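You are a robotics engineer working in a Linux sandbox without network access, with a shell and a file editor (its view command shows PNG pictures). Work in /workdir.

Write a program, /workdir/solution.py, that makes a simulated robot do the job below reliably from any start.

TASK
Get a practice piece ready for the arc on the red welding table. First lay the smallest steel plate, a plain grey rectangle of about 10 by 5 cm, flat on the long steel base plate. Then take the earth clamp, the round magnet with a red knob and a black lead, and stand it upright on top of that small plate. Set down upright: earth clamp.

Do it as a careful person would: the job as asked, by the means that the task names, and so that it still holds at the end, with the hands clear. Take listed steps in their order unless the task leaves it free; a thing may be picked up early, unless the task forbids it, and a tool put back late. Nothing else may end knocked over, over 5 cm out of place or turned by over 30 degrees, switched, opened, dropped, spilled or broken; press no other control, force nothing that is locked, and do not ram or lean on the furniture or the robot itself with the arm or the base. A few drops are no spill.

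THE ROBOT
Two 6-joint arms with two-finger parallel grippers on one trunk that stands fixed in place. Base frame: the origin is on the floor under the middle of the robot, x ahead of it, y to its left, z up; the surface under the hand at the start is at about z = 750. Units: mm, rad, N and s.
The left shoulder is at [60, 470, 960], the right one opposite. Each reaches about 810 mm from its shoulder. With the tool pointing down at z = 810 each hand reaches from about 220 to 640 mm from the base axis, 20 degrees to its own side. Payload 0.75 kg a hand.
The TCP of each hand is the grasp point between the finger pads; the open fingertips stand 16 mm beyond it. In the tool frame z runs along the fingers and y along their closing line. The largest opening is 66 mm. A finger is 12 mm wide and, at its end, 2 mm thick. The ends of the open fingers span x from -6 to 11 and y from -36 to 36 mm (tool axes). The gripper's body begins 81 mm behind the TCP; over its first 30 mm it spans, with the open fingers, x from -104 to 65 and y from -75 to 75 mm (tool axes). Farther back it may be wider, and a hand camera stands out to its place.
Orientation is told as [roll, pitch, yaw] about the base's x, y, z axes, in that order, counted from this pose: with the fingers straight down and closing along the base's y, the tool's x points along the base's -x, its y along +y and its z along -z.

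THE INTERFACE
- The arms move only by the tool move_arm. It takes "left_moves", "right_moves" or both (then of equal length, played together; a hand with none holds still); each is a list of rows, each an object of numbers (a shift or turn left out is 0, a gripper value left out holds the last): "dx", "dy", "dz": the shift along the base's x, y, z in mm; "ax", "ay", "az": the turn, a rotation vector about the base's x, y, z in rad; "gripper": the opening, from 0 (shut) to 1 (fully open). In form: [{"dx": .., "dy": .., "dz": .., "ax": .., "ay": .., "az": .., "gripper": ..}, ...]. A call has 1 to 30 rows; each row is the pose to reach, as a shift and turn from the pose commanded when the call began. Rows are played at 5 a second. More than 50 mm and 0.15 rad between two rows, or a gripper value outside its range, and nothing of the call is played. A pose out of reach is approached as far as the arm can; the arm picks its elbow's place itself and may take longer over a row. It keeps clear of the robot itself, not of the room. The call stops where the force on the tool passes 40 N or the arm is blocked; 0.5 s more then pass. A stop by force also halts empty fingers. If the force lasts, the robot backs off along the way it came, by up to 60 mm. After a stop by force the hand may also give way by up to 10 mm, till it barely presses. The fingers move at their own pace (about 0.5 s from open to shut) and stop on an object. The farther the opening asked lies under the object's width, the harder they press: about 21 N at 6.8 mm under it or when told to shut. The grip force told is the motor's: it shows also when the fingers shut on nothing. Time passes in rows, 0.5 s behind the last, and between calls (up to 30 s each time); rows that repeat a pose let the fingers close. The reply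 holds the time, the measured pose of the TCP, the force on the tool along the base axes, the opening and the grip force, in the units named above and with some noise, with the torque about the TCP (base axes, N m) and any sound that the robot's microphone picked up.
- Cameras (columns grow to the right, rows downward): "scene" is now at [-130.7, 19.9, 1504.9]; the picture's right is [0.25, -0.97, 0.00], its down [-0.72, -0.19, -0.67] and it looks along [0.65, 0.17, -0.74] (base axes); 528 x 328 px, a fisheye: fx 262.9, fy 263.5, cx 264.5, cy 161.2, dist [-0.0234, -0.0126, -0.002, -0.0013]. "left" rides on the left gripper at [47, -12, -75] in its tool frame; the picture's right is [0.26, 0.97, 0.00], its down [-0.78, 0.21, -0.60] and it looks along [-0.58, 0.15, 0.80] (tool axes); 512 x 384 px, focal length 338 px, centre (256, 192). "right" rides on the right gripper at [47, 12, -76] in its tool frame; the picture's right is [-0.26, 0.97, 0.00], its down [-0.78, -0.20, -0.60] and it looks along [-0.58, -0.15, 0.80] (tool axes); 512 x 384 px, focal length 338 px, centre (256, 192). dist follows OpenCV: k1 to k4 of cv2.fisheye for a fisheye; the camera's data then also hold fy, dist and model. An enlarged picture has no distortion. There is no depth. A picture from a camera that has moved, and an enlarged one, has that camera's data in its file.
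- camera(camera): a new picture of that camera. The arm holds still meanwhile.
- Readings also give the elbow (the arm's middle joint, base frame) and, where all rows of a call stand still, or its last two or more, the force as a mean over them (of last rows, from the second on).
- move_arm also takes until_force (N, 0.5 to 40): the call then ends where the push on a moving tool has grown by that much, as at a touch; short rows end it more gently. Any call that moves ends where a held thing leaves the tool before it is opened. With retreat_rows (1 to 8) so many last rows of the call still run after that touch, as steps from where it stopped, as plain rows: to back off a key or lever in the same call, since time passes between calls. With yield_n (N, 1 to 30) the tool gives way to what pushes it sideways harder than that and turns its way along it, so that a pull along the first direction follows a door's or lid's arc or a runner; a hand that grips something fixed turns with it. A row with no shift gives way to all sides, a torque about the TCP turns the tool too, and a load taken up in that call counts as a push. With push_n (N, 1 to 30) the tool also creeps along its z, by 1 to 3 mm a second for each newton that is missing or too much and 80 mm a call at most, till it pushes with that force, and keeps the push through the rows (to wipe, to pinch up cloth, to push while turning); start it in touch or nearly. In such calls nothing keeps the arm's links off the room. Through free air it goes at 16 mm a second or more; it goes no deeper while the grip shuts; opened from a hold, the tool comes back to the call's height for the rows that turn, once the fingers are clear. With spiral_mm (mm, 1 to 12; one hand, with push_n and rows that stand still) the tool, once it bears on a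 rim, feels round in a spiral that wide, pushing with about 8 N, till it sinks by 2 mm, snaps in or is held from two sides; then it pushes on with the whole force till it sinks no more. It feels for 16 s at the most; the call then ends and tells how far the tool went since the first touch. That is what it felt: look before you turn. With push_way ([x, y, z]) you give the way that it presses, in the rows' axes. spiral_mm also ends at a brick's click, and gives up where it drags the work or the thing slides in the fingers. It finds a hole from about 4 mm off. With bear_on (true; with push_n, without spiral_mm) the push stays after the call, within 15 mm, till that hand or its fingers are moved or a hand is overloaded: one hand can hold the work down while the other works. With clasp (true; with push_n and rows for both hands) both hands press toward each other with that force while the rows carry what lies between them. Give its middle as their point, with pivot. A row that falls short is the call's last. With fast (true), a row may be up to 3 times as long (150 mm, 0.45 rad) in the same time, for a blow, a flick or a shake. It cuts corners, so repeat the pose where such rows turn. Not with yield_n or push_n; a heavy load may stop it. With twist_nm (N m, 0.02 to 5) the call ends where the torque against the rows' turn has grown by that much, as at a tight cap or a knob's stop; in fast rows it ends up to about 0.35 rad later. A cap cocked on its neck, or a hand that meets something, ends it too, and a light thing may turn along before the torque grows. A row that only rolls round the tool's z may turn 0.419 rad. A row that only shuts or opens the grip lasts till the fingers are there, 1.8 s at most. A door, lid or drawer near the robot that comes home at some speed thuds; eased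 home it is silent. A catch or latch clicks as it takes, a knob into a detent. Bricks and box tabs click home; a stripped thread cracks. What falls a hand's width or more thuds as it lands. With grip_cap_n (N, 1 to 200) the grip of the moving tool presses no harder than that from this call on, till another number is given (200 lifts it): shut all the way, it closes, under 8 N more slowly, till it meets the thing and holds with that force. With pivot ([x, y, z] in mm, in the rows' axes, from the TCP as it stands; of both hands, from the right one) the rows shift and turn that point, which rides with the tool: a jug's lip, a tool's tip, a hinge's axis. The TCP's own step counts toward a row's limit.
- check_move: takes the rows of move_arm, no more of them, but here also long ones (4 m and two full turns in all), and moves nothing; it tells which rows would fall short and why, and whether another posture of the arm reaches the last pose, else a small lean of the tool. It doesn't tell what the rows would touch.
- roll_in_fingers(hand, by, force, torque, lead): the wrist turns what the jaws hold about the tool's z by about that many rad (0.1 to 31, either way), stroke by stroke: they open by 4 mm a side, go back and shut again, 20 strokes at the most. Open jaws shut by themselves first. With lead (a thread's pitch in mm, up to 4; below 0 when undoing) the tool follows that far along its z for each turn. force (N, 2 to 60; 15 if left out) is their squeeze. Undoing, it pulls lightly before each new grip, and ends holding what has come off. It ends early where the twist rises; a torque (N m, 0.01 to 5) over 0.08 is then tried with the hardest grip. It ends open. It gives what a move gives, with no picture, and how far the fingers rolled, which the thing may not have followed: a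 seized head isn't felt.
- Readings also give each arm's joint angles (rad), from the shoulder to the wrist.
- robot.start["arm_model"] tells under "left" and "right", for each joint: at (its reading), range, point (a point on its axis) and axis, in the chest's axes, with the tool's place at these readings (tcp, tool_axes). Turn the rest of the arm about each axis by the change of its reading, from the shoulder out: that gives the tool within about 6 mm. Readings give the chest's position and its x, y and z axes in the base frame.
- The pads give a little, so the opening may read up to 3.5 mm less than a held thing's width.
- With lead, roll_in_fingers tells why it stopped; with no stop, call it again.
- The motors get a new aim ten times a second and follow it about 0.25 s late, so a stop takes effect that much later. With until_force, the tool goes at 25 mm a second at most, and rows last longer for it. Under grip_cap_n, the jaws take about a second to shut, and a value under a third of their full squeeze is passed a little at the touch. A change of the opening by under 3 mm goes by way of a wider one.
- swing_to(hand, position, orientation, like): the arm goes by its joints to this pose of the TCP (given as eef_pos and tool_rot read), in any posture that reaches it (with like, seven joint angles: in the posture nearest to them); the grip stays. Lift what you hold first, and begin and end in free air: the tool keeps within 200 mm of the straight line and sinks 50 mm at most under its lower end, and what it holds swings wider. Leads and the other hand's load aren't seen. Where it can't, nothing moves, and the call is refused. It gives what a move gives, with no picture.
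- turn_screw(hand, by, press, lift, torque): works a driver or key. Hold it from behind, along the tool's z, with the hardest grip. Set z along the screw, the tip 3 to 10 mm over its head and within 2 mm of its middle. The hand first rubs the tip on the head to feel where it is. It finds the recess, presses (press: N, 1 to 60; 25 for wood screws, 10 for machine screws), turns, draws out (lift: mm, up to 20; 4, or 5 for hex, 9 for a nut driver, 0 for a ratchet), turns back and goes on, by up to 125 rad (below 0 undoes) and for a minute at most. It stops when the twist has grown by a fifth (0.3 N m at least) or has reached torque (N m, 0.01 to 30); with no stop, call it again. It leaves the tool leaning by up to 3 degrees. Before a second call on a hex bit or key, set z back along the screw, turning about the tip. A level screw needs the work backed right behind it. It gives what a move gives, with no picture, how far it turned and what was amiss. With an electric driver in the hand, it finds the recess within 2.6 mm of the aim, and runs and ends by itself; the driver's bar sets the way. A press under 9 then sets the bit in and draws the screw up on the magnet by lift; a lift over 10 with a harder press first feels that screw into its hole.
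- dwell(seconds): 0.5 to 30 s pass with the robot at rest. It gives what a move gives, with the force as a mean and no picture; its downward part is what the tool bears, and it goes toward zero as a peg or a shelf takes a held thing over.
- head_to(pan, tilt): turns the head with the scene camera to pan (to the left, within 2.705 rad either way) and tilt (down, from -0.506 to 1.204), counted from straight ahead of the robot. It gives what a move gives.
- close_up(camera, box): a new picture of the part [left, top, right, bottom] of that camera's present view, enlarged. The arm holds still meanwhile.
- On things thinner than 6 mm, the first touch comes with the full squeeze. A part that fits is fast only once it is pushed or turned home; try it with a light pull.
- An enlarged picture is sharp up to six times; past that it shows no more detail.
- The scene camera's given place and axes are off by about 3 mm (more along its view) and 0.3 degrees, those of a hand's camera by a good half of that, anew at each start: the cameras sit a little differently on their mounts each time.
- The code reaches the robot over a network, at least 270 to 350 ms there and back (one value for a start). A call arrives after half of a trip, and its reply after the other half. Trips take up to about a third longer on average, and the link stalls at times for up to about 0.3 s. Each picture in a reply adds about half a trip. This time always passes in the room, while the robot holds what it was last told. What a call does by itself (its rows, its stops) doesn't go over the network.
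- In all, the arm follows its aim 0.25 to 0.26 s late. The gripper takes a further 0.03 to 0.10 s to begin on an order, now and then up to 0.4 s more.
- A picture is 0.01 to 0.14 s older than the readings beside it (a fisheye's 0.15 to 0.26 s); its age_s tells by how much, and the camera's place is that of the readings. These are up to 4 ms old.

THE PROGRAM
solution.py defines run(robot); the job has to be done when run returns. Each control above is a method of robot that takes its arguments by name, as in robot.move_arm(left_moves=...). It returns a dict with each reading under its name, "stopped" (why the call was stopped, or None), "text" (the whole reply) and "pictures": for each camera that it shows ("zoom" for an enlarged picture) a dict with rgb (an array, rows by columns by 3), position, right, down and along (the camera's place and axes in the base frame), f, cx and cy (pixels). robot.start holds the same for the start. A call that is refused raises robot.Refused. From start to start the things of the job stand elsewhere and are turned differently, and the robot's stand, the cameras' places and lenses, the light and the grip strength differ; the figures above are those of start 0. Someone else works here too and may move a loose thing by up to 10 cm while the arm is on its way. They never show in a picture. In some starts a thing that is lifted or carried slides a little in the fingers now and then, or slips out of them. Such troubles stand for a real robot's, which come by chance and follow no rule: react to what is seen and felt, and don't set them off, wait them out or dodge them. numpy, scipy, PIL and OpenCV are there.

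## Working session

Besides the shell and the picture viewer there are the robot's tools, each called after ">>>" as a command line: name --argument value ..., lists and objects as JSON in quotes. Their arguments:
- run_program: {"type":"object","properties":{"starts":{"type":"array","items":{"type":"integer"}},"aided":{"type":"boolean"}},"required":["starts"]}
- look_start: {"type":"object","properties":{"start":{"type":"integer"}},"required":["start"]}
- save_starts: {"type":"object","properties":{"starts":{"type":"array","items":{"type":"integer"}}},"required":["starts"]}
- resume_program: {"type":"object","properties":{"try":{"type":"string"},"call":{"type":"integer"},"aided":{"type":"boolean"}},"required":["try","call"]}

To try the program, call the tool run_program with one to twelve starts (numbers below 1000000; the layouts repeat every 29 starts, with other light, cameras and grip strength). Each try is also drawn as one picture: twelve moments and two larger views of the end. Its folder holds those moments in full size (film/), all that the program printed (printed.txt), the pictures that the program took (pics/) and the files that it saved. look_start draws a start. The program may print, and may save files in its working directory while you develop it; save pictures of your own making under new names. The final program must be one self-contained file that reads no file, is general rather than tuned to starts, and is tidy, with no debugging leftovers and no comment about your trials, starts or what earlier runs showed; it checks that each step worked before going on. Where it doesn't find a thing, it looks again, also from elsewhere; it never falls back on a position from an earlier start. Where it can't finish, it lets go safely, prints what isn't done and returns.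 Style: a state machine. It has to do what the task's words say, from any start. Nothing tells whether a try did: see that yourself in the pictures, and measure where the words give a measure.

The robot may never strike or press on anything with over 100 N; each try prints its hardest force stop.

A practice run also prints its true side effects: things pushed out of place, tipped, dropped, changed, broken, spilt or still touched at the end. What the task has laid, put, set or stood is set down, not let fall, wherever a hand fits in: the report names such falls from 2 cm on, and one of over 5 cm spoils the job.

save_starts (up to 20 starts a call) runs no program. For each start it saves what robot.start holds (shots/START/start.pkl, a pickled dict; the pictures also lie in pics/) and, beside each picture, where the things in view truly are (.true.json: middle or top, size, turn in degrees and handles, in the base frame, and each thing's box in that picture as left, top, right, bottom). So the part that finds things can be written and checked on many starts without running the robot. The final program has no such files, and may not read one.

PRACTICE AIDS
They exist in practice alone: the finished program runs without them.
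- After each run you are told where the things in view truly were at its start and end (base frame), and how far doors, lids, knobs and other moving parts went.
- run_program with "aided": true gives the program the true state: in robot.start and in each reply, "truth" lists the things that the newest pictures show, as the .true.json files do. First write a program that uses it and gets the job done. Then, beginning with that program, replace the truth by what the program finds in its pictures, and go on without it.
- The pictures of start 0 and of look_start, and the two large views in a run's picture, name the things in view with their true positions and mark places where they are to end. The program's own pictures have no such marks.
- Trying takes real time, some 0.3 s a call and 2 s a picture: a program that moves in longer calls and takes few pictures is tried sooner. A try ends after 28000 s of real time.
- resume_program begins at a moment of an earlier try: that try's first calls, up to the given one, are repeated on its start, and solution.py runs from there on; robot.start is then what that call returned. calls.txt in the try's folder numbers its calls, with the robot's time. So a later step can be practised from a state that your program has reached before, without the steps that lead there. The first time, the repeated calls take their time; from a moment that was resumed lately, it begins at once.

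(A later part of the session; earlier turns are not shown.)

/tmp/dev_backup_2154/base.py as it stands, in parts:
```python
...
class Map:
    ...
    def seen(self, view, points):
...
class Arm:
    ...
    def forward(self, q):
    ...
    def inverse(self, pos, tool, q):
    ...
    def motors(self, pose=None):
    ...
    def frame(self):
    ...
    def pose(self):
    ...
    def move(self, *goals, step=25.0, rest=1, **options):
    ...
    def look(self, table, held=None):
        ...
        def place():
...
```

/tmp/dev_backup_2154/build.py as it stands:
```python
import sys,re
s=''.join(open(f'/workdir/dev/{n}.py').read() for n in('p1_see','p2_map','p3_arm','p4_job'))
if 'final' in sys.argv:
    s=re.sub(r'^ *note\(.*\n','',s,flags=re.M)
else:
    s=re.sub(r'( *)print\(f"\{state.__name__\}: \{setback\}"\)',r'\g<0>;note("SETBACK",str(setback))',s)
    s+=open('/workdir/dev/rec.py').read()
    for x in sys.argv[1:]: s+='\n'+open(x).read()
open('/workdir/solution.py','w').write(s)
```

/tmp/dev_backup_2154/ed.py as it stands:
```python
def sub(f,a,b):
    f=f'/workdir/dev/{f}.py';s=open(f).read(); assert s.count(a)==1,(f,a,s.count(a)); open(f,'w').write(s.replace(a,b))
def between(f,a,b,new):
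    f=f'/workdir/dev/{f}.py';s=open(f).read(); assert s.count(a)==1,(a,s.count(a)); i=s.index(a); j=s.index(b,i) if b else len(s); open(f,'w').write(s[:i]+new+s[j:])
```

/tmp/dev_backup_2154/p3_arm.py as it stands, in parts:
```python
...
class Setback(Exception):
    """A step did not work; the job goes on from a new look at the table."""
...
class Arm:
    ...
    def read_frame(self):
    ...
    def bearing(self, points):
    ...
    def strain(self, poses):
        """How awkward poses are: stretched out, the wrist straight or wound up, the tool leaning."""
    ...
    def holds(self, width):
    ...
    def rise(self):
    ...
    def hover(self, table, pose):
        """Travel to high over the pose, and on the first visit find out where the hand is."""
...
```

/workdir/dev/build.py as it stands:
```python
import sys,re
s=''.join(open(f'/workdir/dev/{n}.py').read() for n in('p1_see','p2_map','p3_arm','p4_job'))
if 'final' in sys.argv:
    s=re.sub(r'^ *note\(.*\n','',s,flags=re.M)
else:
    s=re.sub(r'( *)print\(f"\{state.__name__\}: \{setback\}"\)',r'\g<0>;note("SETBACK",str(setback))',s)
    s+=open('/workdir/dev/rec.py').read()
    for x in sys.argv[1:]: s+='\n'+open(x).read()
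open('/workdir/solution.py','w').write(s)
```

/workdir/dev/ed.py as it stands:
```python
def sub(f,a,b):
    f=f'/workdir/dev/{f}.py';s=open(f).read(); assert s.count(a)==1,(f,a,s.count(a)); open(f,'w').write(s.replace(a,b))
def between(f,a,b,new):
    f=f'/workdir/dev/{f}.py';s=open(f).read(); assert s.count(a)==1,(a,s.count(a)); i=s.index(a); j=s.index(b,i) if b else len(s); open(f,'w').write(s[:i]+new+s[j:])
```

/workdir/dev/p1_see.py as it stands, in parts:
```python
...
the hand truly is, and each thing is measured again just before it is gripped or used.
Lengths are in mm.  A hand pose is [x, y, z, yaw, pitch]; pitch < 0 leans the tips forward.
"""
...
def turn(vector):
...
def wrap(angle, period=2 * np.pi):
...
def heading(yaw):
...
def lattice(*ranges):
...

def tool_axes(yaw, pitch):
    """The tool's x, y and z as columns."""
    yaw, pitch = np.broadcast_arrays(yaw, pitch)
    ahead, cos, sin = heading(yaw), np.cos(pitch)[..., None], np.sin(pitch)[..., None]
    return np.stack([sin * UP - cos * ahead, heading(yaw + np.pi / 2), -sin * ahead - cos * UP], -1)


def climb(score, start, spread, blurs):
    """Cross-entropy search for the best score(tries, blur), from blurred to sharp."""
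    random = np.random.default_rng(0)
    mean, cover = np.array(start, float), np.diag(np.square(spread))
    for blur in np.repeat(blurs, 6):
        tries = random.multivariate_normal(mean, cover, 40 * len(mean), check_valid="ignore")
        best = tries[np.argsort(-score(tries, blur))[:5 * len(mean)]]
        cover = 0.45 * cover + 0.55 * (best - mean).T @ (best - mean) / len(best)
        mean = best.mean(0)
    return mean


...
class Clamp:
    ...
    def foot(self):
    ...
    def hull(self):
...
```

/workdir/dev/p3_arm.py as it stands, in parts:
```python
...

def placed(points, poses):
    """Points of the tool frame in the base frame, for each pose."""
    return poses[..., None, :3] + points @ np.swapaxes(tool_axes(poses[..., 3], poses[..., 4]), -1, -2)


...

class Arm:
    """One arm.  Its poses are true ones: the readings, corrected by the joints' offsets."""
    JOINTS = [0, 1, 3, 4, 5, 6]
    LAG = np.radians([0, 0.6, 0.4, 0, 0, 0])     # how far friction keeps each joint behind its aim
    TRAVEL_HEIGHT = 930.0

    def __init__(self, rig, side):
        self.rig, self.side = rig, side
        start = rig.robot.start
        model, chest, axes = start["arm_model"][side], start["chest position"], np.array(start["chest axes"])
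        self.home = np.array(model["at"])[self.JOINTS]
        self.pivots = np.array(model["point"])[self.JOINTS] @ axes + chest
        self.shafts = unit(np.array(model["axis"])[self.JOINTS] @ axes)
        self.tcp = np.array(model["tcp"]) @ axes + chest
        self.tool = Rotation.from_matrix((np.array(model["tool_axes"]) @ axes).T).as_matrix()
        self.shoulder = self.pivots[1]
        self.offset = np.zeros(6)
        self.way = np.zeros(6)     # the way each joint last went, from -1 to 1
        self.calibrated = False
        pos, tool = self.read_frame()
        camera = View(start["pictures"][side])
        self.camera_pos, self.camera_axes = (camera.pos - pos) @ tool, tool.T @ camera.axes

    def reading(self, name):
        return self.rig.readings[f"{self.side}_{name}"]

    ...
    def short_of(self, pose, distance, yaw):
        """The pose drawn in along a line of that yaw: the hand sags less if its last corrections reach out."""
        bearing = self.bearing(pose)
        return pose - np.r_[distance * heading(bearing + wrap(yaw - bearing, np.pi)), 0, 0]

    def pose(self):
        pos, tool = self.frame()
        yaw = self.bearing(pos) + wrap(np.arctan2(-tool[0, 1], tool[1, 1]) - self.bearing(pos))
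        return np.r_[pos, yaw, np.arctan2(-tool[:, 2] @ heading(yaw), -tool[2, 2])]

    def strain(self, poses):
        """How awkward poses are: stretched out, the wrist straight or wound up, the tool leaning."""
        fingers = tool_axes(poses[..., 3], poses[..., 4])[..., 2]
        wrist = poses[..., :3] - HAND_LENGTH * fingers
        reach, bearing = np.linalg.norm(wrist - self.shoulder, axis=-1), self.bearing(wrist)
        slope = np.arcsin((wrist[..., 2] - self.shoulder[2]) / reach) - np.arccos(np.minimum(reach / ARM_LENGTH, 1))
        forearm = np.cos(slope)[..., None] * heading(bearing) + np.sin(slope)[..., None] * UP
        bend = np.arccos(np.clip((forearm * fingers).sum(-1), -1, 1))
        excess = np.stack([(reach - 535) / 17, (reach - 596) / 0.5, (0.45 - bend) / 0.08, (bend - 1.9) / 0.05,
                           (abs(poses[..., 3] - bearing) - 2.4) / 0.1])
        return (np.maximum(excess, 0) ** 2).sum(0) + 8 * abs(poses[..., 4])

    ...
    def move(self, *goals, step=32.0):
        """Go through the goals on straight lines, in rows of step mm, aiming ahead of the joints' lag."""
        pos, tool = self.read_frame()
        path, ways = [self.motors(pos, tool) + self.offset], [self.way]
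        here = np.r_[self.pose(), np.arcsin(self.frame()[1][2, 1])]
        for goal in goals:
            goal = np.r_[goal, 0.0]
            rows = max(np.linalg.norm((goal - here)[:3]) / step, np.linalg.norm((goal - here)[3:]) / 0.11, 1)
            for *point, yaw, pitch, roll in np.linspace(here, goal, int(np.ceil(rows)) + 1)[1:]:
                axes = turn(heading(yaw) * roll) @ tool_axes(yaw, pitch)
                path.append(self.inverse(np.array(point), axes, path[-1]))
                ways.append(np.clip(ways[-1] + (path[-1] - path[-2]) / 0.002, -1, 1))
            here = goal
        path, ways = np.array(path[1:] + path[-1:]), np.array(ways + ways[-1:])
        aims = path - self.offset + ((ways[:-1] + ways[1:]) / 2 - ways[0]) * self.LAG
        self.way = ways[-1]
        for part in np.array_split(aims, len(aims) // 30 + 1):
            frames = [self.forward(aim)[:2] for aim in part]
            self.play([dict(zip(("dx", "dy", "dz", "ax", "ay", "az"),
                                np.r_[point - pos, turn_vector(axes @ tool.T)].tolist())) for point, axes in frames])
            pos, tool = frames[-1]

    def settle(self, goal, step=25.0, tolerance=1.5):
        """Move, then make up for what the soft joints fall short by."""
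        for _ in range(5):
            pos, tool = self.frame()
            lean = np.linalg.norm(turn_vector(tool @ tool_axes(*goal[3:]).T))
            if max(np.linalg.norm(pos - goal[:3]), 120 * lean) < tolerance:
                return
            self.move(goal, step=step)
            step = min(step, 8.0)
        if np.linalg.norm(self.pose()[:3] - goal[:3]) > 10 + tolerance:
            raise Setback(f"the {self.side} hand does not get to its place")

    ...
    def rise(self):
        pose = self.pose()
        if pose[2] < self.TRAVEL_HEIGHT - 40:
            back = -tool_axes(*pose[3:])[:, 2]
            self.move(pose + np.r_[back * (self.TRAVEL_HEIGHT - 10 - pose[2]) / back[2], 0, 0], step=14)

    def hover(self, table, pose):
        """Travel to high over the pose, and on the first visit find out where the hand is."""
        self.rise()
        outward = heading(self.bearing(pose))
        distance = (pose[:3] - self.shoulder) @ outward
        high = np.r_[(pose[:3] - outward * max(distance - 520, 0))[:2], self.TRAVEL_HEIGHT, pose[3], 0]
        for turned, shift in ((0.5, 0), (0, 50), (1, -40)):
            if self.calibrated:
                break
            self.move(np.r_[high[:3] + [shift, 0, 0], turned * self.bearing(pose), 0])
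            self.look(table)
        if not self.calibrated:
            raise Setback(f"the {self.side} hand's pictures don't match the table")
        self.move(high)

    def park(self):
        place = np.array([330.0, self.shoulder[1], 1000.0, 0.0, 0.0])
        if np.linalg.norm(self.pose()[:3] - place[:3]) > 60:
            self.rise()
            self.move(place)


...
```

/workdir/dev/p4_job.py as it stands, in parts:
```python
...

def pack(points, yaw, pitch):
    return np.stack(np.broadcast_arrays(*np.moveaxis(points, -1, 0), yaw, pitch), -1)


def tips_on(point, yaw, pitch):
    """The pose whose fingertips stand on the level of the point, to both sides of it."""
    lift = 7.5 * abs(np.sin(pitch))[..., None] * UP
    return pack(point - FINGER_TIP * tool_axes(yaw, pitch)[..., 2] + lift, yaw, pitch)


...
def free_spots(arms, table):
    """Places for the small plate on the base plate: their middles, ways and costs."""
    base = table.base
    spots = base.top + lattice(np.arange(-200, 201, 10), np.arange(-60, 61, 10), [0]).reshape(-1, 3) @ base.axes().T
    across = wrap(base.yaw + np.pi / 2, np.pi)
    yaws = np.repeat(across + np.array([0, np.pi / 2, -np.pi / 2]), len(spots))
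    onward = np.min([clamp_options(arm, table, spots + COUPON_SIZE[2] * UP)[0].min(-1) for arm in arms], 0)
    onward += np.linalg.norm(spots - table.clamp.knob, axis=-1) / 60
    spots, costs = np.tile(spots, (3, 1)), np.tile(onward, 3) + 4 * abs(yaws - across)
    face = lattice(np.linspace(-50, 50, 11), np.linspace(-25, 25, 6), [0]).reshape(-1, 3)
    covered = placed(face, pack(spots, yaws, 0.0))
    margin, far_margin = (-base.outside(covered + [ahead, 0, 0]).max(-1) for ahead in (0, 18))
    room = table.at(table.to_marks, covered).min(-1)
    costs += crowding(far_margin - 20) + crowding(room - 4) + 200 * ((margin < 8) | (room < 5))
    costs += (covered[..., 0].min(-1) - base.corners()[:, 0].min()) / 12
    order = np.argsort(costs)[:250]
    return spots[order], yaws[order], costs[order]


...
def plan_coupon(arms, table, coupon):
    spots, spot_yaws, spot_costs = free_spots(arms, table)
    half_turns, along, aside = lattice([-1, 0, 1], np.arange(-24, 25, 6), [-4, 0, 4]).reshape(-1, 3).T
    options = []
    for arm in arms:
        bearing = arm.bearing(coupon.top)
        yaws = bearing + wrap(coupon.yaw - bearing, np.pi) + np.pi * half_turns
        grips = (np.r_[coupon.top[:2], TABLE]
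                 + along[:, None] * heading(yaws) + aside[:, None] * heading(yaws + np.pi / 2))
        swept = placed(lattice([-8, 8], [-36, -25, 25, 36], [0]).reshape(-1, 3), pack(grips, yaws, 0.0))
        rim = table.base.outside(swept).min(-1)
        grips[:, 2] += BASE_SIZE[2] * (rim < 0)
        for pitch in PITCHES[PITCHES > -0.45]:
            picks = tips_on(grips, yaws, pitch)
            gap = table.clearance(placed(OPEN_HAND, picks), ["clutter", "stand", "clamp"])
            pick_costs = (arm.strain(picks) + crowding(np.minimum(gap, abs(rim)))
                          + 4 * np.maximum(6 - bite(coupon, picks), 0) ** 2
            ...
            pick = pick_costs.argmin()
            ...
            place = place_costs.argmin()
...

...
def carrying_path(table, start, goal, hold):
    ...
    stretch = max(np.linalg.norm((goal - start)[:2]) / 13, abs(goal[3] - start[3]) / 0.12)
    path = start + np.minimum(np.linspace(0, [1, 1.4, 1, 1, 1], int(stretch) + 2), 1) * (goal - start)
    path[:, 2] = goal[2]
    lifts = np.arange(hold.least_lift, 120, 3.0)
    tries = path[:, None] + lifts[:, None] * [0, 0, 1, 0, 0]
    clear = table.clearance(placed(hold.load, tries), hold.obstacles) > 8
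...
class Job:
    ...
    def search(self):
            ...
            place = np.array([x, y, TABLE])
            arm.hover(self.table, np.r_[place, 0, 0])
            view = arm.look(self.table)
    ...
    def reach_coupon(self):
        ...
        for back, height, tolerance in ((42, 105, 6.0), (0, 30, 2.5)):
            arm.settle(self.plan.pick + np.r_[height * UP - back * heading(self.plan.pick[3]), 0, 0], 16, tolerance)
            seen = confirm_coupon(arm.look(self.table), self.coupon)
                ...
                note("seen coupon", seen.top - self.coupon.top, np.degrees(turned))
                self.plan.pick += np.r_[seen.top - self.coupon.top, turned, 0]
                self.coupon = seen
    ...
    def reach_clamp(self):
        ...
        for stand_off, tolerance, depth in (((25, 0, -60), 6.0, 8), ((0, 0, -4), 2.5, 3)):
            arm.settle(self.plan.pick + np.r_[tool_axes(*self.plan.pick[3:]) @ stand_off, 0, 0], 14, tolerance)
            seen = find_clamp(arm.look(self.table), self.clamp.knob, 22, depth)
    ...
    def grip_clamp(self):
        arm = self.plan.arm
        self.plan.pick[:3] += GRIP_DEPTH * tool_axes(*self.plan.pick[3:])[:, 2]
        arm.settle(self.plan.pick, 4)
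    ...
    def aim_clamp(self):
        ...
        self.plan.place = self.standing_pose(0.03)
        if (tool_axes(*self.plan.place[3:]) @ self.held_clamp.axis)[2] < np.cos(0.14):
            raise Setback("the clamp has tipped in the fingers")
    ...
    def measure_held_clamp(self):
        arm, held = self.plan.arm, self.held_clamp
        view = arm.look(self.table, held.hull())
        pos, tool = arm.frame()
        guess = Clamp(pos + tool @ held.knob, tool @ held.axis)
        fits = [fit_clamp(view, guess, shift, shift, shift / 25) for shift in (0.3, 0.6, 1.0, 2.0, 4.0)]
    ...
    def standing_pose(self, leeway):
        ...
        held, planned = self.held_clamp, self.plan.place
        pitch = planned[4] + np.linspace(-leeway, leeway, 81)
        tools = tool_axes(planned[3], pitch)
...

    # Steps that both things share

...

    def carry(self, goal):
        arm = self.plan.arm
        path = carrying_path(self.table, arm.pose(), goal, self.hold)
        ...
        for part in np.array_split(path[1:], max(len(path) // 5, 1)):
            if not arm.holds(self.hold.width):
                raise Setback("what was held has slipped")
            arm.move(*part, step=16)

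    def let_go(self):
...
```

```bash
cd /workdir; cat > /tmp/e.py <<'E'
exec(open('/workdir/dev/ed.py').read())
sub('p1_see','A hand pose is [x, y, z, yaw, pitch]; pitch < 0 leans the tips forward.','A hand pose is [x, y, z, yaw, pitch, roll]; pitch < 0 leans the tips forward.')
between('p1_see','def tool_axes','def climb','''def tool_axes(yaw, pitch, roll=0.0):
    """The tool's x, y and z as columns."""
    yaw, pitch, roll = np.broadcast_arrays(yaw, pitch, roll)
    pitch, roll = pitch[..., None], roll[..., None]
    ahead, left = heading(yaw), heading(yaw + np.pi / 2)
    side, up = np.cos(roll) * left + np.sin(roll) * UP, np.cos(roll) * UP - np.sin(roll) * left
    cos, sin = np.cos(pitch), np.sin(pitch)
    return np.stack([sin * up - cos * ahead, side, -sin * ahead - cos * up], -1)


''')
between('p3_arm','def placed(points, poses)','class Arm:','''def pack(points, yaw=0.0, pitch=0.0, roll=0.0):
    return np.stack(np.broadcast_arrays(*np.moveaxis(points, -1, 0), yaw, pitch, roll), -1)


def axes_of(poses):
    return tool_axes(*np.moveaxis(poses[..., 3:], -1, 0))


def placed(points, poses):
    """Points of the tool frame in the base frame, for each pose."""
    return poses[..., None, :3] + points @ np.swapaxes(axes_of(poses), -1, -2)


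def raised(pose, height):
    return pose + pack(height * UP)


''')
sub('p3_arm','return pose - np.r_[distance * heading(bearing + wrap(yaw - bearing, np.pi)), 0, 0]','return pose - pack(distance * heading(bearing + wrap(yaw - bearing, np.pi)))')
sub('p3_arm','return np.r_[pos, yaw, np.arctan2(-tool[:, 2] @ heading(yaw), -tool[2, 2])]','return pack(pos, yaw, np.arcsin(-tool[:, 2] @ heading(yaw)), np.arcsin(tool[2, 1]))')
sub('p3_arm','fingers = tool_axes(poses[..., 3], poses[..., 4])[..., 2]','fingers = axes_of(poses)[..., 2]')
sub('p3_arm','''        pos, tool = self.read_frame()
        path, ways = [self.motors(pos, tool) + self.offset], [self.way]
        here = np.r_[self.pose(), np.arcsin(self.frame()[1][2, 1])]
        for goal in goals:
            goal = np.r_[goal, 0.0]
''','''        pos, tool = self.read_frame()
        here, path, ways = self.pose(), [self.motors(pos, tool) + self.offset], [self.way]
        for goal in goals:
''')
sub('p3_arm','''            for *point, yaw, pitch, roll in np.linspace(here, goal, int(np.ceil(rows)) + 1)[1:]:
                axes = turn(heading(yaw) * roll) @ tool_axes(yaw, pitch)
                path.append(self.inverse(np.array(point), axes, path[-1]))
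''','''            for pose in np.linspace(here, goal, int(np.ceil(rows)) + 1)[1:]:
                path.append(self.inverse(pose[:3], axes_of(pose), path[-1]))
''')
sub('p3_arm','tool @ tool_axes(*goal[3:]).T','tool @ axes_of(goal).T')
sub('p3_arm','''            back = -tool_axes(*pose[3:])[:, 2]
            self.move(pose + np.r_[back * (self.TRAVEL_HEIGHT - 10 - pose[2]) / back[2], 0, 0], step=14)
''','''            back = -axes_of(pose)[:, 2]
            self.move(pose + pack(back * (self.TRAVEL_HEIGHT - 10 - pose[2]) / back[2]), step=14)
''')
sub('p3_arm','''        high = np.r_[(pose[:3] - outward * max(distance - 520, 0))[:2], self.TRAVEL_HEIGHT, pose[3], 0]
''','''        high = np.r_[(pose[:3] - outward * max(distance - 520, 0))[:2], self.TRAVEL_HEIGHT]
''')
sub('p3_arm','self.move(np.r_[high[:3] + [shift, 0, 0], turned * self.bearing(pose), 0])','self.move(pack(high + [shift, 0, 0], turned * self.bearing(pose)))')
sub('p3_arm','        self.move(high)\n','        self.move(pack(high, pose[3]))\n')
sub('p3_arm','''        place = np.array([330.0, self.shoulder[1], 1000.0, 0.0, 0.0])
        if np.linalg.norm(self.pose()[:3] - place[:3]) > 60:
            self.rise()
            self.move(place)
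''','''        place = np.array([330.0, self.shoulder[1], 1000.0])
        if np.linalg.norm(self.pose()[:3] - place) > 60:
            self.rise()
            self.move(pack(place))
''')
between('p4_job','def pack(points','def tips_on','')
sub('p4_job','pack(spots, yaws, 0.0)','pack(spots, yaws)')
sub('p4_job','pack(grips, yaws, 0.0)','pack(grips, yaws)')
sub('p4_job','[1, 1.4, 1, 1, 1]','[1, 1.4, 1, 1, 1, 1]')
sub('p4_job','tries = path[:, None] + lifts[:, None] * [0, 0, 1, 0, 0]','tries = raised(path[:, None], lifts[:, None])')
sub('p4_job','arm.hover(self.table, np.r_[place, 0, 0])','arm.hover(self.table, pack(place))')
sub('p4_job','np.r_[height * UP - back * heading(self.plan.pick[3]), 0, 0]','pack(height * UP - back * heading(self.plan.pick[3]))')
sub('p4_job','np.r_[seen.top - self.coupon.top, turned, 0]','pack(seen.top - self.coupon.top, turned)')
sub('p4_job','np.r_[tool_axes(*self.plan.pick[3:]) @ stand_off, 0, 0]','pack(axes_of(self.plan.pick) @ stand_off)')
sub('p4_job','GRIP_DEPTH * tool_axes(*self.plan.pick[3:])[:, 2]','GRIP_DEPTH * axes_of(self.plan.pick)[:, 2]')
sub('p4_job','(tool_axes(*self.plan.place[3:]) @ self.held_clamp.axis)[2] < np.cos(0.14)','(axes_of(self.plan.place) @ self.held_clamp.axis)[2] < np.cos(0.07)')
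between('p4_job','        pitch = planned[4] + np.linspace','    # Steps that both','''        pitch, roll = (planned[4:] + lattice(*[np.linspace(-leeway, leeway, 61)] * 2)).reshape(-1, 2).T
        tools = tool_axes(planned[3], pitch, roll)
        poses = pack(self.coupon.top - tools @ held.foot(), planned[3], pitch, roll)
        tilt = np.arccos(np.clip((tools @ held.axis)[:, 2], -1, 1))
        return poses[(self.plan.arm.strain(poses) + (tilt / 0.02) ** 2).argmin()]

''')
sub('p4_job','''        view = arm.look(self.table, held.hull())
''','''        view = arm.look(self.table, held.hull())
        self.check_hold()
''')
sub('p4_job','''            if not arm.holds(self.hold.width):
                raise Setback("what was held has slipped")
            arm.move(*part, step=16)
''','''            self.check_hold()
            arm.move(*part, step=16)
''')
sub('p4_job','''    def carry(self, goal):
''','''    def check_hold(self):
        if not self.plan.arm.holds(self.hold.width):
            raise Setback("what was held has slipped")

    def carry(self, goal):
''')
E
python3 /tmp/e.py; grep -n "np.r_\[.*0, 0\]" dev/p[1-4]*.py; cat dev/rec.py; for r in 010 016 018; do for d in runs/${r}_*; do echo $(basename $d) $(grep held $d/trace.txt | tail -1 | tr -s ' ') $(grep stands $d/trace.txt | tail -1| tr -s ' ') $(grep found $d/trace.txt | tail -1| sed 's/.*\[//'); done; done
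```

```text
dev/p2_map.py:99:        change = np.r_[first_turn, 0, 0, 0]

import pickle as _pk, time as _tm
_out=open('trace.txt','w')
def _fmt(a):
    if isinstance(a,Slab): return f'slab({_fmt(a.top)} {np.degrees(a.yaw):.1f})'
    if isinstance(a,Clamp): return f'clamp({_fmt(a.knob)} {_fmt(a.axis)})'
    if isinstance(a,str) or a is None: return str(a)
    return np.array2string(np.round(np.asarray(a,float),2),separator=' ',max_line_width=400,suppress_small=True).replace('  ',' ').replace('  ',' ')
def note(*a): print('   ',*map(_fmt,a),file=_out,flush=True)
class _Rec:
    def __init__(s,r): s.r=r; s.start=r.start; s.Refused=r.Refused; s.log=[('start',{},r.start)]
    def __getattr__(s,n):
        def f(**k):
            o=getattr(s.r,n)(**k); s.log.append((n,k,o))
            h=[h for h in('left','right') if h+'_moves' in k]
            if h:
                h=h[0];A=[a for a in _job.rig.arms if a.side==h][0];_job.rig.readings.update(o)
                print(f'#{len(s.log)-1} t={o["t"]} {h[0]} n={len(k[h+"_moves"])}',_fmt(A.pose()),'F',o[h+'_force'],'w',o[h+'_gripper_width'],o['stopped'] or '',[l for l in o['text'].split('\n') if not l.startswith(('left','right','t:','chest','head','stopped'))] or '',file=_out,flush=True)
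            else:
                print(f'#{len(s.log)-1}',n,k.get('camera',''),[(t['name'][-6:],t['centre'],t['yaw'],t['tilt']) for t in o.get('truth',[]) if t['name'] in('steel coupon','magnetic earth clamp')] or '',file=_out,flush=True)
            return o
        return f
def run(robot):
    global _job
    r=_Rec(robot)
    try:
        _job=Job(r);_job.run()
    finally:
        note('cpu',_tm.process_time())
        for n,k,o in r.log:
            o['pictures']={c:{**p,'rgb':cv2.imencode('.png',p['rgb'])[1]} for c,p in o.get('pictures',{}).items()}
        _pk.dump(r.log,open('log.pkl','wb'))
010_start1001 held 0.45 [ 2.12 -1.34 -4.22] [-0.15 -0.03 -0.99] [554.68 190.26 796.2 ] stands [-0.21 0.94 0. ] 761.16 6.08 0.11 0.01 0.99])
010_start1002 held 0.59 [1.25 0.21 8.69] [-0.56 -0. -0.83] [552.25 -58.45 782.44] stands [-3.43 -2.27 0. ] 755.93 1.82 0.03 -0.01 1. ])
010_start1003 held 0.55 [ 0.09 1.17 -3.14] [-0. -0.01 -1. ] [506.24 189. 794.17] stands [-2.26 0.72 0. ] 764.79 2.28 0.01 0.04 1. ])
010_start1004 held 0.61 [ 0.13 -0.54 -3.61] [-0. 0.01 -1. ] [456.33 138. 783.4 ] stands [-1.62 1.1 0. ] 758.65 1.44 0.02 0.02 1. ])
010_start1005 held 0.57 [ 0.87 1.25 -1.22] [-0.01 -0. -1. ] [483.15 248.71 793.05] stands [-1.55 -0.11 0. ] 760.44 4.04 0.07 0.03 1. ])
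010_start1006 held 0.54 [-0.27 1.73 -1.78] [-0. -0. -1.] [504.15 239.38 789.32] stands [-0.71 0.41 0. ] 762.68 1.5 0.02 0.02 1. ])
010_start1007 held 0.61 [ 2.66 0.06 -2.49] [-0.09 0. -1. ] [455.12 88.76 783.39] stands [ 0.4 -1.94 0. ] 768.38 3.9 0.07 0.02 1. ])
010_start1008 held 0.51 [-2.21 3.78 -2.97] [-0.19 0.02 -0.98] [553.02 186.06 791.57] stands [-0.39 -0.26 0. ] 759.79 4.32 0.07 0.03 1. ])
010_start1009 held 0.56 [ 1.63 -1.24 -2.29] [-0.02 -0.02 -1. ] [511.4 194.43 794.66] stands [-0.46 0.29 0. ] 770.06 4.03 0.07 0. 1. ])
010_start1010 held 0.58 [ 1.84 1.01 -1.91] [-0.02 -0.01 -1. ] [496.38 190. 794.33] stands [ 0.59 -2.14 0. ] 760.76 4.43 0.07 0.03 1. ])
010_start1011 held 0.57 [ 0.68 0.53 -2.24] [-0. 0. -1.] [497.17 245.12 789.72] stands [ 0.02 -0.42 0. ] 761.47 3.61 0.05 0.04 1. ])
010_start102 held 0.55 [ 0.9 -0.74 0.78] [-0.1 -0.01 -0.99] [548.54 185.61 793.86] stands [-0.92 -1.13 0. ] 759.86 2.8 0.05 0.01 1. ])
016_start1023 held 0.57 [ 1.24 -2.3 -4.9 ] [-0.08 -0. -1. ] [476.42 129.46 787.04] stands [-1.79 2.28 0. ] 763.51 4.68 0.08 0. 1. ])
016_start1024 held 0.62 [ 1.45 1.34 -4. ] [-0.11 -0. -0.99] [474.23 139.57 782.62] stands [0.31 0.61 0. ] 762.31 3.9 0.07 0.02 1. ])
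016_start1025 held 0.6 [-4.62 -0.78 0.96] [-0.29 0. -0.96] [471.29 146.3 769.29] stands [-0.96 3.01 0. ] 761.03 0.8 0.01 -0.01 1. ])
016_start1026 held 0.59 [ 0.91 -2.75 -5.12] [ 0. -0.01 -1. ] [433.15 102.84 783.36] stands [-1.96 0.56 0. ] 759.14 2.97 0.05 0.02 1. ])
016_start1027 held 0.6 [-1.91 3.09 -5.27] [-0.1 -0. -0.99] [486.84 147.87 784.46] stands [ 3.44 -2.47 0. ] 765.44 3.79 0.07 0. 1. ])
016_start1028 held 0.6 [-0.66 -1.1 -4.61] [-0. 0.01 -1. ] [471.28 134.37 785.59] stands [ 2.71 -2.63 0. ] 762.06 2.35 0.04 0.02 1. ])
016_start1029 held 0.57 [ 0.46 -0.18 -6.11] [-0.01 -0. -1. ] [427.08 131.4 784.03] stands [ 3.23 -2.79 0. ] 761.19 2.26 0.03 0.02 1. ])
016_start1030 held 0.57 [-0.04 1.35 -4.55] [-0.14 -0.02 -0.99] [535.45 199.78 782.91] stands [-0.51 0.39 0. ] 771.81 4.68 0.08 -0. 1. ])
016_start1031 held 0.57 [-0.79 -0.65 -1.59] [-0.53 -0. -0.85] [531.68 -59.32 783.05] stands [-1.57 -1.67 0. ] 760.92 1.01 -0. -0.02 1. ])
016_start1032 held 0.54 [-0.98 -2.34 -3.34] [-0.04 0.03 -1. ] [475.03 184.85 784.11] stands [-1.01 1.52 0. ] 760.76 1.29 0.02 0. 1. ])
016_start1033 held 0.58 [-0.32 1.18 -2.32] [-0.03 0.05 -1. ] [426.03 127.25 784.43] stands [-0.01 1.1 0. ] 756.19 0.96 -0.01 -0.01 1. ])
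016_start1034 held 0.56 [-0.63 -1.22 -3.57] [-0.03 0.03 -1. ] [479.95 231.96 784.01] stands [ 0.54 -0.28 0. ] 769.59 1.41 0.02 0. 1. ])
018_start1035 held 0.48 [-0.75 2.86 -3.92] [-0.01 0.06 -1. ] [479.52 243.06 783.07] stands [0.48 0.41 0. ] 755.06 1.58 0.02 0.02 1. ])
018_start1037 held 0.51 [-0.2 0.14 -2.24] [-0.1 0.03 -0.99] [535.22 182.94 782.81] stands [-2.53 0.53 0. ] 765.82 2.93 0.05 0.01 1. ])
018_start1038 held 0.58 [ 0.8 2.07 -4.18] [-0. -0. -1.] [480.59 192.39 783.1 ] stands [-1.86 2.78 0. ] 766.06 3.2 0.05 0.01 1. ])
018_start1039 held 0.57 [ 2.01 -1.18 -4.74] [-0.01 -0.01 -1. ] [478.19 185. 783.56] stands [-0.54 1.54 0. ] 761.28 3.35 0.06 0.01 1. ])
018_start1041 held 0.59 [ 0.31 -1.16 -4.64] [-0.01 -0.02 -1. ] [479.56 189.05 783.37] stands [ 2.15 -0.91 0. ] 767.87 3.8 0.07 0. 1. ])
018_start1042 SETBACK the left arm stopped in row 1 (left hand): the held thing left the tool; the commanded pose is now the measured one stands [-20.45 -7.21 0. ] 763.81 5.76 0.03 -0.1 0.99])
018_start1043 held 0.57 [-5.9 -0.04 1.74] [-0.47 -0.14 -0.87] [531.1 133.41 795.64] stands [ 3.7 -2.83 0. ] 758.04 6.53 -0.04 -0.11 0.99])
018_start1044 held 0.56 [-0.23 -1.35 -4.08] [-0.03 0.03 -1. ] [481.48 180.34 782.45] stands [ 2.29 -1.41 0. ] 765.38 1.21 -0. 0.02 1. ])
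018_start1045 held 0.53 [-0.57 -0.34 -5.18] [-0.13 0.06 -0.99] [522.15 184.68 784.12] stands [-1.71 1.03 0. ] 763.02 3.89 0.05 0.04 1. ])
018_start1046 held 0.55 [ 0.98 -0.71 -5.85] [ 0. 0. -1.] [479.9 193.59 785.13] stands [-0.14 -0.18 0. ] 762.45 3.13 0.05 0.02 1. ])
```

```bash
cd /workdir; python3 dev/t_plan.py | cut -c1-150; python3 dev/build.py
```

```text
1037 edge 476 [459.9  176.07 762.22] 0.46 14.2 left [443.79 168.04 766.     0.46   0.     0.  ] [520.5  185.04 774.     0.     0.     0.  ] bite 9.9 0
1038 edge 426 [398.94 181.38 761.36] 2.45 8.9 left [387.14 185.94 766.    -0.69   0.     0.  ] [476.01 189.27 774.     0.     0.     0.  ] bite 9.1 0.
1039 edge 422 [417.81 183.54 763.  ] 2.8 9.1 left [423.47 181.54 774.    -0.34   0.     0.  ] [490.51 185.47 774.     0.     0.     0.  ] bite 5.5 0.1
1041 edge 426 [408.93 184.94 762.04] -0.07 6.3 left [402.94 185.33 766.    -0.07   0.     0.  ] [482.05 192.65 774.     0.     0.     0.  ] bite 11.9 
1035 edge 426 [394.53 218.7  760.54] 1.93 14.2 left [384.42 234.12 766.    -1.21   0.     0.  ] [470.24 240.59 774.    -0.     0.     0.  ] bite 7.1 0
```

>>> run_program --starts '[1042,1043,1001,1002,1008,1023,1025,1031,1047,1048]' --aided true

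```text
start 1042: the program ran to its end; ended at 145 s after 94 calls; force stops 0; side effects: none; picture: runs/020_start1042/film.png
truly, at the start (base frame, mm): steel coupon middle [327.0, 194.0, 753.0], turned 165.0 degrees; steel base plate middle [567.0, -41.0, 754.0], turned -90.0 degrees; magnetic earth clamp middle [359.0, -41.0, 808.0], turned -90.0 degrees; gas nozzle middle [523.0, 271.0, 762.0], turned -40.0 degrees; sanding block middle [351.0, -50.0, 765.0], turned -90.0 degrees; thin test plate middle [602.0, -148.0, 769.0], turned -95.0 degrees; thick test plate middle [598.0, -153.0, 762.0], turned -87.0 degrees; welded test plate middle [618.0, -155.0, 774.0], turned -52.0 degrees; torch trigger middle [696.0, 301.0, 766.0], slid to -0.0 (shut 0.0, open 5.0); welding torch middle [676.0, 290.0, 765.0], turned -40.0 degrees
truly, at the end (base frame, mm): steel coupon middle [536.0, 138.0, 761.0], turned -179.0 degrees; steel base plate middle [567.0, -41.0, 754.0], turned -90.0 degrees; magnetic earth clamp middle [546.0, 144.0, 792.0], turned -70.0 degrees; gas nozzle middle [523.0, 271.0, 762.0], turned -40.0 degrees
truly, parts that move: torch trigger slides from 0 (shut) to 5 (open) mm: -0 at the start, -0 to -0 on the way, -0 at the end
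Done.

start 1043: the program ran to its end; ended at 160 s after 95 calls; force stops 0; side effects: none; picture: runs/020_start1043/film.png
truly, at the start (base frame, mm): steel coupon middle [337.0, 157.0, 753.0], turned 68.0 degrees; steel base plate middle [567.0, -41.0, 754.0], turned -90.0 degrees; magnetic earth clamp middle [359.0, -41.0, 808.0], turned -90.0 degrees; sanding block middle [351.0, -50.0, 765.0], turned -90.0 degrees; thin test plate middle [602.0, -148.0, 769.0], turned -95.0 degrees; thick test plate middle [598.0, -153.0, 762.0], turned -87.0 degrees; welded test plate middle [618.0, -155.0, 774.0], turned -52.0 degrees; gas nozzle middle [523.0, 271.0, 762.0], turned -40.0 degrees
truly, at the end (base frame, mm): steel coupon middle [535.0, 135.0, 761.0], turned -1.0 degrees; steel base plate middle [567.0, -41.0, 754.0], turned -90.0 degrees; magnetic earth clamp middle [548.0, 141.0, 792.0], turned -69.0 degrees; gas nozzle middle [523.0, 271.0, 762.0], turned -40.0 degrees
truly, parts that move: torch trigger slides from 0 (shut) to 5 (open) mm: -0 at the start, -0 to -0 on the way, -0 at the end
Done.

start 1001: the program ran to its end; ended at 154 s after 93 calls; force stops 0; side effects: none; picture: runs/020_start1001/film.png
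truly, at the start (base frame, mm): steel coupon middle [365.0, 163.0, 753.0], turned 76.0 degrees; steel base plate middle [567.0, 9.0, 754.0], turned -90.0 degrees; magnetic earth clamp middle [359.0, 9.0, 808.0], turned -90.0 degrees; gas nozzle middle [523.0, 321.0, 762.0], turned -40.0 degrees; sanding block middle [351.0, 0.0, 765.0], turned -90.0 degrees; torch trigger middle [696.0, 351.0, 766.0], slid to -0.0 (shut 0.0, open 5.0); welding torch middle [676.0, 340.0, 765.0], turned -40.0 degrees; thin test plate middle [602.0, -98.0, 769.0], turned -95.0 degrees; thick test plate middle [598.0, -103.0, 762.0], turned -87.0 degrees; welded test plate middle [618.0, -105.0, 774.0], turned -52.0 degrees
truly, at the end (base frame, mm): steel coupon middle [536.0, 187.0, 761.0], turned -180.0 degrees; steel base plate middle [567.0, 9.0, 754.0], turned -90.0 degrees; magnetic earth clamp middle [553.0, 189.0, 792.0], turned -68.0 degrees; gas nozzle middle [523.0, 321.0, 762.0], turned -40.0 degrees
truly, parts that move: torch trigger slides from 0 (shut) to 5 (open) mm: -0 at the start, -0 to -0 on the way, -0 at the end
Done.

start 1002: the program ran to its end; ended at 155 s after 98 calls; force stops 0; side effects: none; picture: runs/020_start1002/film.png
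truly, at the start (base frame, mm): steel coupon middle [298.0, 113.0, 753.0], turned 76.0 degrees; steel base plate middle [567.0, -141.0, 754.0], turned -90.0 degrees; magnetic earth clamp middle [359.0, -141.0, 808.0], turned -90.0 degrees; gas nozzle middle [523.0, 171.0, 762.0], turned -40.0 degrees; sanding block middle [351.0, -150.0, 765.0], turned -90.0 degrees; torch trigger middle [696.0, 201.0, 766.0], slid to -0.0 (shut 0.0, open 5.0); thin test plate middle [602.0, -248.0, 769.0], turned -95.0 degrees; thick test plate middle [598.0, -253.0, 762.0], turned -87.0 degrees; welded test plate middle [618.0, -255.0, 774.0], turned -52.0 degrees; welding torch middle [676.0, 190.0, 765.0], turned -40.0 degrees
truly, at the end (base frame, mm): steel coupon middle [547.0, -58.0, 761.0], turned 0.0 degrees; steel base plate middle [567.0, -141.0, 754.0], turned -90.0 degrees; magnetic earth clamp middle [558.0, -54.0, 792.0], turned -70.0 degrees; sanding block middle [351.0, -150.0, 765.0], turned -90.0 degrees; thick test plate middle [598.0, -253.0, 762.0], turned -87.0 degrees; thin test plate middle [602.0, -248.0, 769.0], turned -95.0 degrees; gas nozzle middle [523.0, 171.0, 762.0], turned -40.0 degrees; welded test plate middle [618.0, -255.0, 774.0], turned -52.0 degrees
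truly, parts that move: torch trigger slides from 0 (shut) to 5 (open) mm: -0 at the start, -0 to -0 on the way, -0 at the end
Done.

start 1008: the program ran to its end; ended at 143 s after 92 calls; force stops 0; side effects: none; picture: runs/020_start1008/film.png
truly, at the start (base frame, mm): steel coupon middle [335.0, 175.0, 753.0], turned -108.0 degrees; steel base plate middle [567.0, 9.0, 754.0], turned -90.0 degrees; magnetic earth clamp middle [359.0, 9.0, 808.0], turned -90.0 degrees; sanding block middle [351.0, 0.0, 765.0], turned -90.0 degrees; thin test plate middle [602.0, -98.0, 769.0], turned -95.0 degrees; thick test plate middle [598.0, -103.0, 762.0], turned -87.0 degrees; welded test plate middle [618.0, -105.0, 774.0], turned -52.0 degrees; gas nozzle middle [523.0, 321.0, 762.0], turned -40.0 degrees; torch trigger middle [696.0, 351.0, 766.0], slid to -0.0 (shut 0.0, open 5.0)
truly, at the end (base frame, mm): steel coupon middle [538.0, 187.0, 761.0], turned 180.0 degrees; steel base plate middle [567.0, 9.0, 754.0], turned -90.0 degrees; magnetic earth clamp middle [550.0, 192.0, 792.0], turned -71.0 degrees; gas nozzle middle [523.0, 321.0, 762.0], turned -40.0 degrees
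truly, parts that move: torch trigger slides from 0 (shut) to 5 (open) mm: -0 at the start, -0 to -0 on the way, -0 at the end
Done.

start 1023: the program ran to its end; ended at 146 s after 90 calls; force stops 0; side effects: none; picture: runs/020_start1023/film.png
truly, at the start (base frame, mm): steel coupon middle [297.0, 177.0, 753.0], turned 8.0 degrees; steel base plate middle [517.0, -41.0, 754.0], turned -90.0 degrees; magnetic earth clamp middle [309.0, -41.0, 808.0], turned -90.0 degrees; gas nozzle middle [473.0, 271.0, 762.0], turned -40.0 degrees; sanding block middle [301.0, -50.0, 765.0], turned -90.0 degrees; torch trigger middle [646.0, 301.0, 766.0], slid to -0.0 (shut 0.0, open 5.0); welding torch middle [626.0, 290.0, 765.0], turned -40.0 degrees; thin test plate middle [552.0, -148.0, 769.0], turned -95.0 degrees; thick test plate middle [548.0, -153.0, 762.0], turned -87.0 degrees; welded test plate middle [568.0, -155.0, 774.0], turned -52.0 degrees
truly, at the end (base frame, mm): steel coupon middle [488.0, 135.0, 761.0], turned 1.0 degrees; steel base plate middle [517.0, -41.0, 754.0], turned -90.0 degrees; magnetic earth clamp middle [501.0, 141.0, 792.0], turned -68.0 degrees; gas nozzle middle [473.0, 271.0, 762.0], turned -40.0 degrees; torch trigger middle [646.0, 301.0, 766.0], slid to -0.0 (shut 0.0, open 5.0); welding torch middle [626.0, 290.0, 765.0], turned -40.0 degrees; tacked steel tee middle [700.0, -500.0, 778.0], turned -90.0 degrees
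truly, parts that move: torch trigger slides from 0 (shut) to 5 (open) mm: -0 at the start, -0 to -0 on the way, -0 at the end
Done.

start 1025: the program ran to its end; ended at 149 s after 94 calls; force stops 0; side effects: none; picture: runs/020_start1025/film.png
truly, at the start (base frame, mm): steel coupon middle [296.0, 169.0, 753.0], turned 174.0 degrees; steel base plate middle [517.0, -41.0, 754.0], turned -90.0 degrees; magnetic earth clamp middle [309.0, -41.0, 808.0], turned -90.0 degrees; sanding block middle [301.0, -50.0, 765.0], turned -90.0 degrees; gas nozzle middle [473.0, 271.0, 762.0], turned -40.0 degrees; thin test plate middle [552.0, -148.0, 769.0], turned -95.0 degrees; thick test plate middle [548.0, -153.0, 762.0], turned -87.0 degrees; welded test plate middle [568.0, -155.0, 774.0], turned -52.0 degrees; torch trigger middle [646.0, 301.0, 766.0], slid to -0.0 (shut 0.0, open 5.0); welding torch middle [626.0, 290.0, 765.0], turned -40.0 degrees
truly, at the end (base frame, mm): steel coupon middle [490.0, 135.0, 761.0], turned -179.0 degrees; steel base plate middle [517.0, -41.0, 754.0], turned -90.0 degrees; magnetic earth clamp middle [504.0, 140.0, 792.0], turned -68.0 degrees; gas nozzle middle [473.0, 271.0, 762.0], turned -40.0 degrees; torch trigger middle [646.0, 301.0, 766.0], slid to -0.0 (shut 0.0, open 5.0); welding torch middle [626.0, 290.0, 765.0], turned -40.0 degrees; tacked steel tee middle [700.0, -500.0, 778.0], turned -90.0 degrees
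truly, parts that move: torch trigger slides from 0 (shut) to 5 (open) mm: -0 at the start, -0 to -0 on the way, -0 at the end
Done.

start 1031: the program ran to its end; ended at 149 s after 91 calls; force stops 0; side effects: none; picture: runs/020_start1031/film.png
truly, at the start (base frame, mm): steel coupon middle [298.0, 113.0, 753.0], turned 76.0 degrees; steel base plate middle [567.0, -141.0, 754.0], turned -90.0 degrees; magnetic earth clamp middle [359.0, -141.0, 808.0], turned -90.0 degrees; sanding block middle [351.0, -150.0, 765.0], turned -90.0 degrees; gas nozzle middle [523.0, 171.0, 762.0], turned -40.0 degrees; thin test plate middle [602.0, -248.0, 769.0], turned -95.0 degrees; thick test plate middle [598.0, -253.0, 762.0], turned -87.0 degrees; welded test plate middle [618.0, -255.0, 774.0], turned -52.0 degrees; torch trigger middle [696.0, 201.0, 766.0], slid to -0.0 (shut 0.0, open 5.0); welding torch middle [676.0, 190.0, 765.0], turned -40.0 degrees
truly, at the end (base frame, mm): steel coupon middle [544.0, -58.0, 761.0], turned 1.0 degrees; steel base plate middle [567.0, -141.0, 754.0], turned -90.0 degrees; magnetic earth clamp middle [556.0, -54.0, 793.0], turned -69.0 degrees; sanding block middle [351.0, -150.0, 765.0], turned -90.0 degrees; thick test plate middle [598.0, -253.0, 762.0], turned -87.0 degrees; thin test plate middle [602.0, -248.0, 769.0], turned -95.0 degrees; welded test plate middle [618.0, -255.0, 774.0], turned -52.0 degrees; gas nozzle middle [523.0, 171.0, 762.0], turned -40.0 degrees
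truly, parts that move: torch trigger slides from 0 (shut) to 5 (open) mm: -0 at the start, -0 to -0 on the way, -0 at the end
Done.

start 1047: the program ran to its end; ended at 195 s after 122 calls; force stops 0; side effects: none; picture: runs/020_start1047/film.png
truly, at the start (base frame, mm): steel coupon middle [276.0, 158.0, 753.0], turned 112.0 degrees; steel base plate middle [567.0, -41.0, 754.0], turned -90.0 degrees; magnetic earth clamp middle [359.0, -41.0, 808.0], turned -90.0 degrees; sanding block middle [351.0, -50.0, 765.0], turned -90.0 degrees; thin test plate middle [602.0, -148.0, 769.0], turned -95.0 degrees; thick test plate middle [598.0, -153.0, 762.0], turned -87.0 degrees; gas nozzle middle [523.0, 271.0, 762.0], turned -40.0 degrees; welded test plate middle [618.0, -155.0, 774.0], turned -52.0 degrees; torch trigger middle [696.0, 301.0, 766.0], slid to -0.0 (shut 0.0, open 5.0); welding torch middle [676.0, 290.0, 765.0], turned -40.0 degrees
truly, at the end (base frame, mm): steel coupon middle [540.0, 134.0, 761.0], turned 180.0 degrees; steel base plate middle [567.0, -41.0, 754.0], turned -90.0 degrees; magnetic earth clamp middle [552.0, 137.0, 792.0], turned -68.0 degrees; gas nozzle middle [523.0, 271.0, 762.0], turned -40.0 degrees
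truly, parts that move: torch trigger slides from 0 (shut) to 5 (open) mm: -0 at the start, -0 to -0 on the way, -0 at the end
lay_coupon: the left arm stopped in row 1 (left hand): the held thing left the tool; the commanded pose is now the measured one
Done.

start 1048: the program ran to its end; ended at 146 s after 90 calls; force stops 0; side effects: none; picture: runs/020_start1048/film.png
truly, at the start (base frame, mm): steel coupon middle [399.0, 148.0, 753.0], turned 178.0 degrees; steel base plate middle [567.0, -41.0, 754.0], turned -90.0 degrees; magnetic earth clamp middle [359.0, -41.0, 808.0], turned -90.0 degrees; sanding block middle [351.0, -50.0, 765.0], turned -90.0 degrees; thin test plate middle [602.0, -148.0, 769.0], turned -95.0 degrees; thick test plate middle [598.0, -153.0, 762.0], turned -87.0 degrees; welded test plate middle [618.0, -155.0, 774.0], turned -52.0 degrees; gas nozzle middle [523.0, 271.0, 762.0], turned -40.0 degrees; torch trigger middle [696.0, 301.0, 766.0], slid to -0.0 (shut 0.0, open 5.0); welding torch middle [676.0, 290.0, 765.0], turned -40.0 degrees
truly, at the end (base frame, mm): steel coupon middle [541.0, 140.0, 761.0], turned -175.0 degrees; steel base plate middle [567.0, -41.0, 754.0], turned -90.0 degrees; magnetic earth clamp middle [553.0, 145.0, 792.0], turned -71.0 degrees; gas nozzle middle [523.0, 271.0, 762.0], turned -40.0 degrees
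truly, parts that move: torch trigger slides from 0 (shut) to 5 (open) mm: -0 at the start, -0 to -0 on the way, -0 at the end
Done.
```

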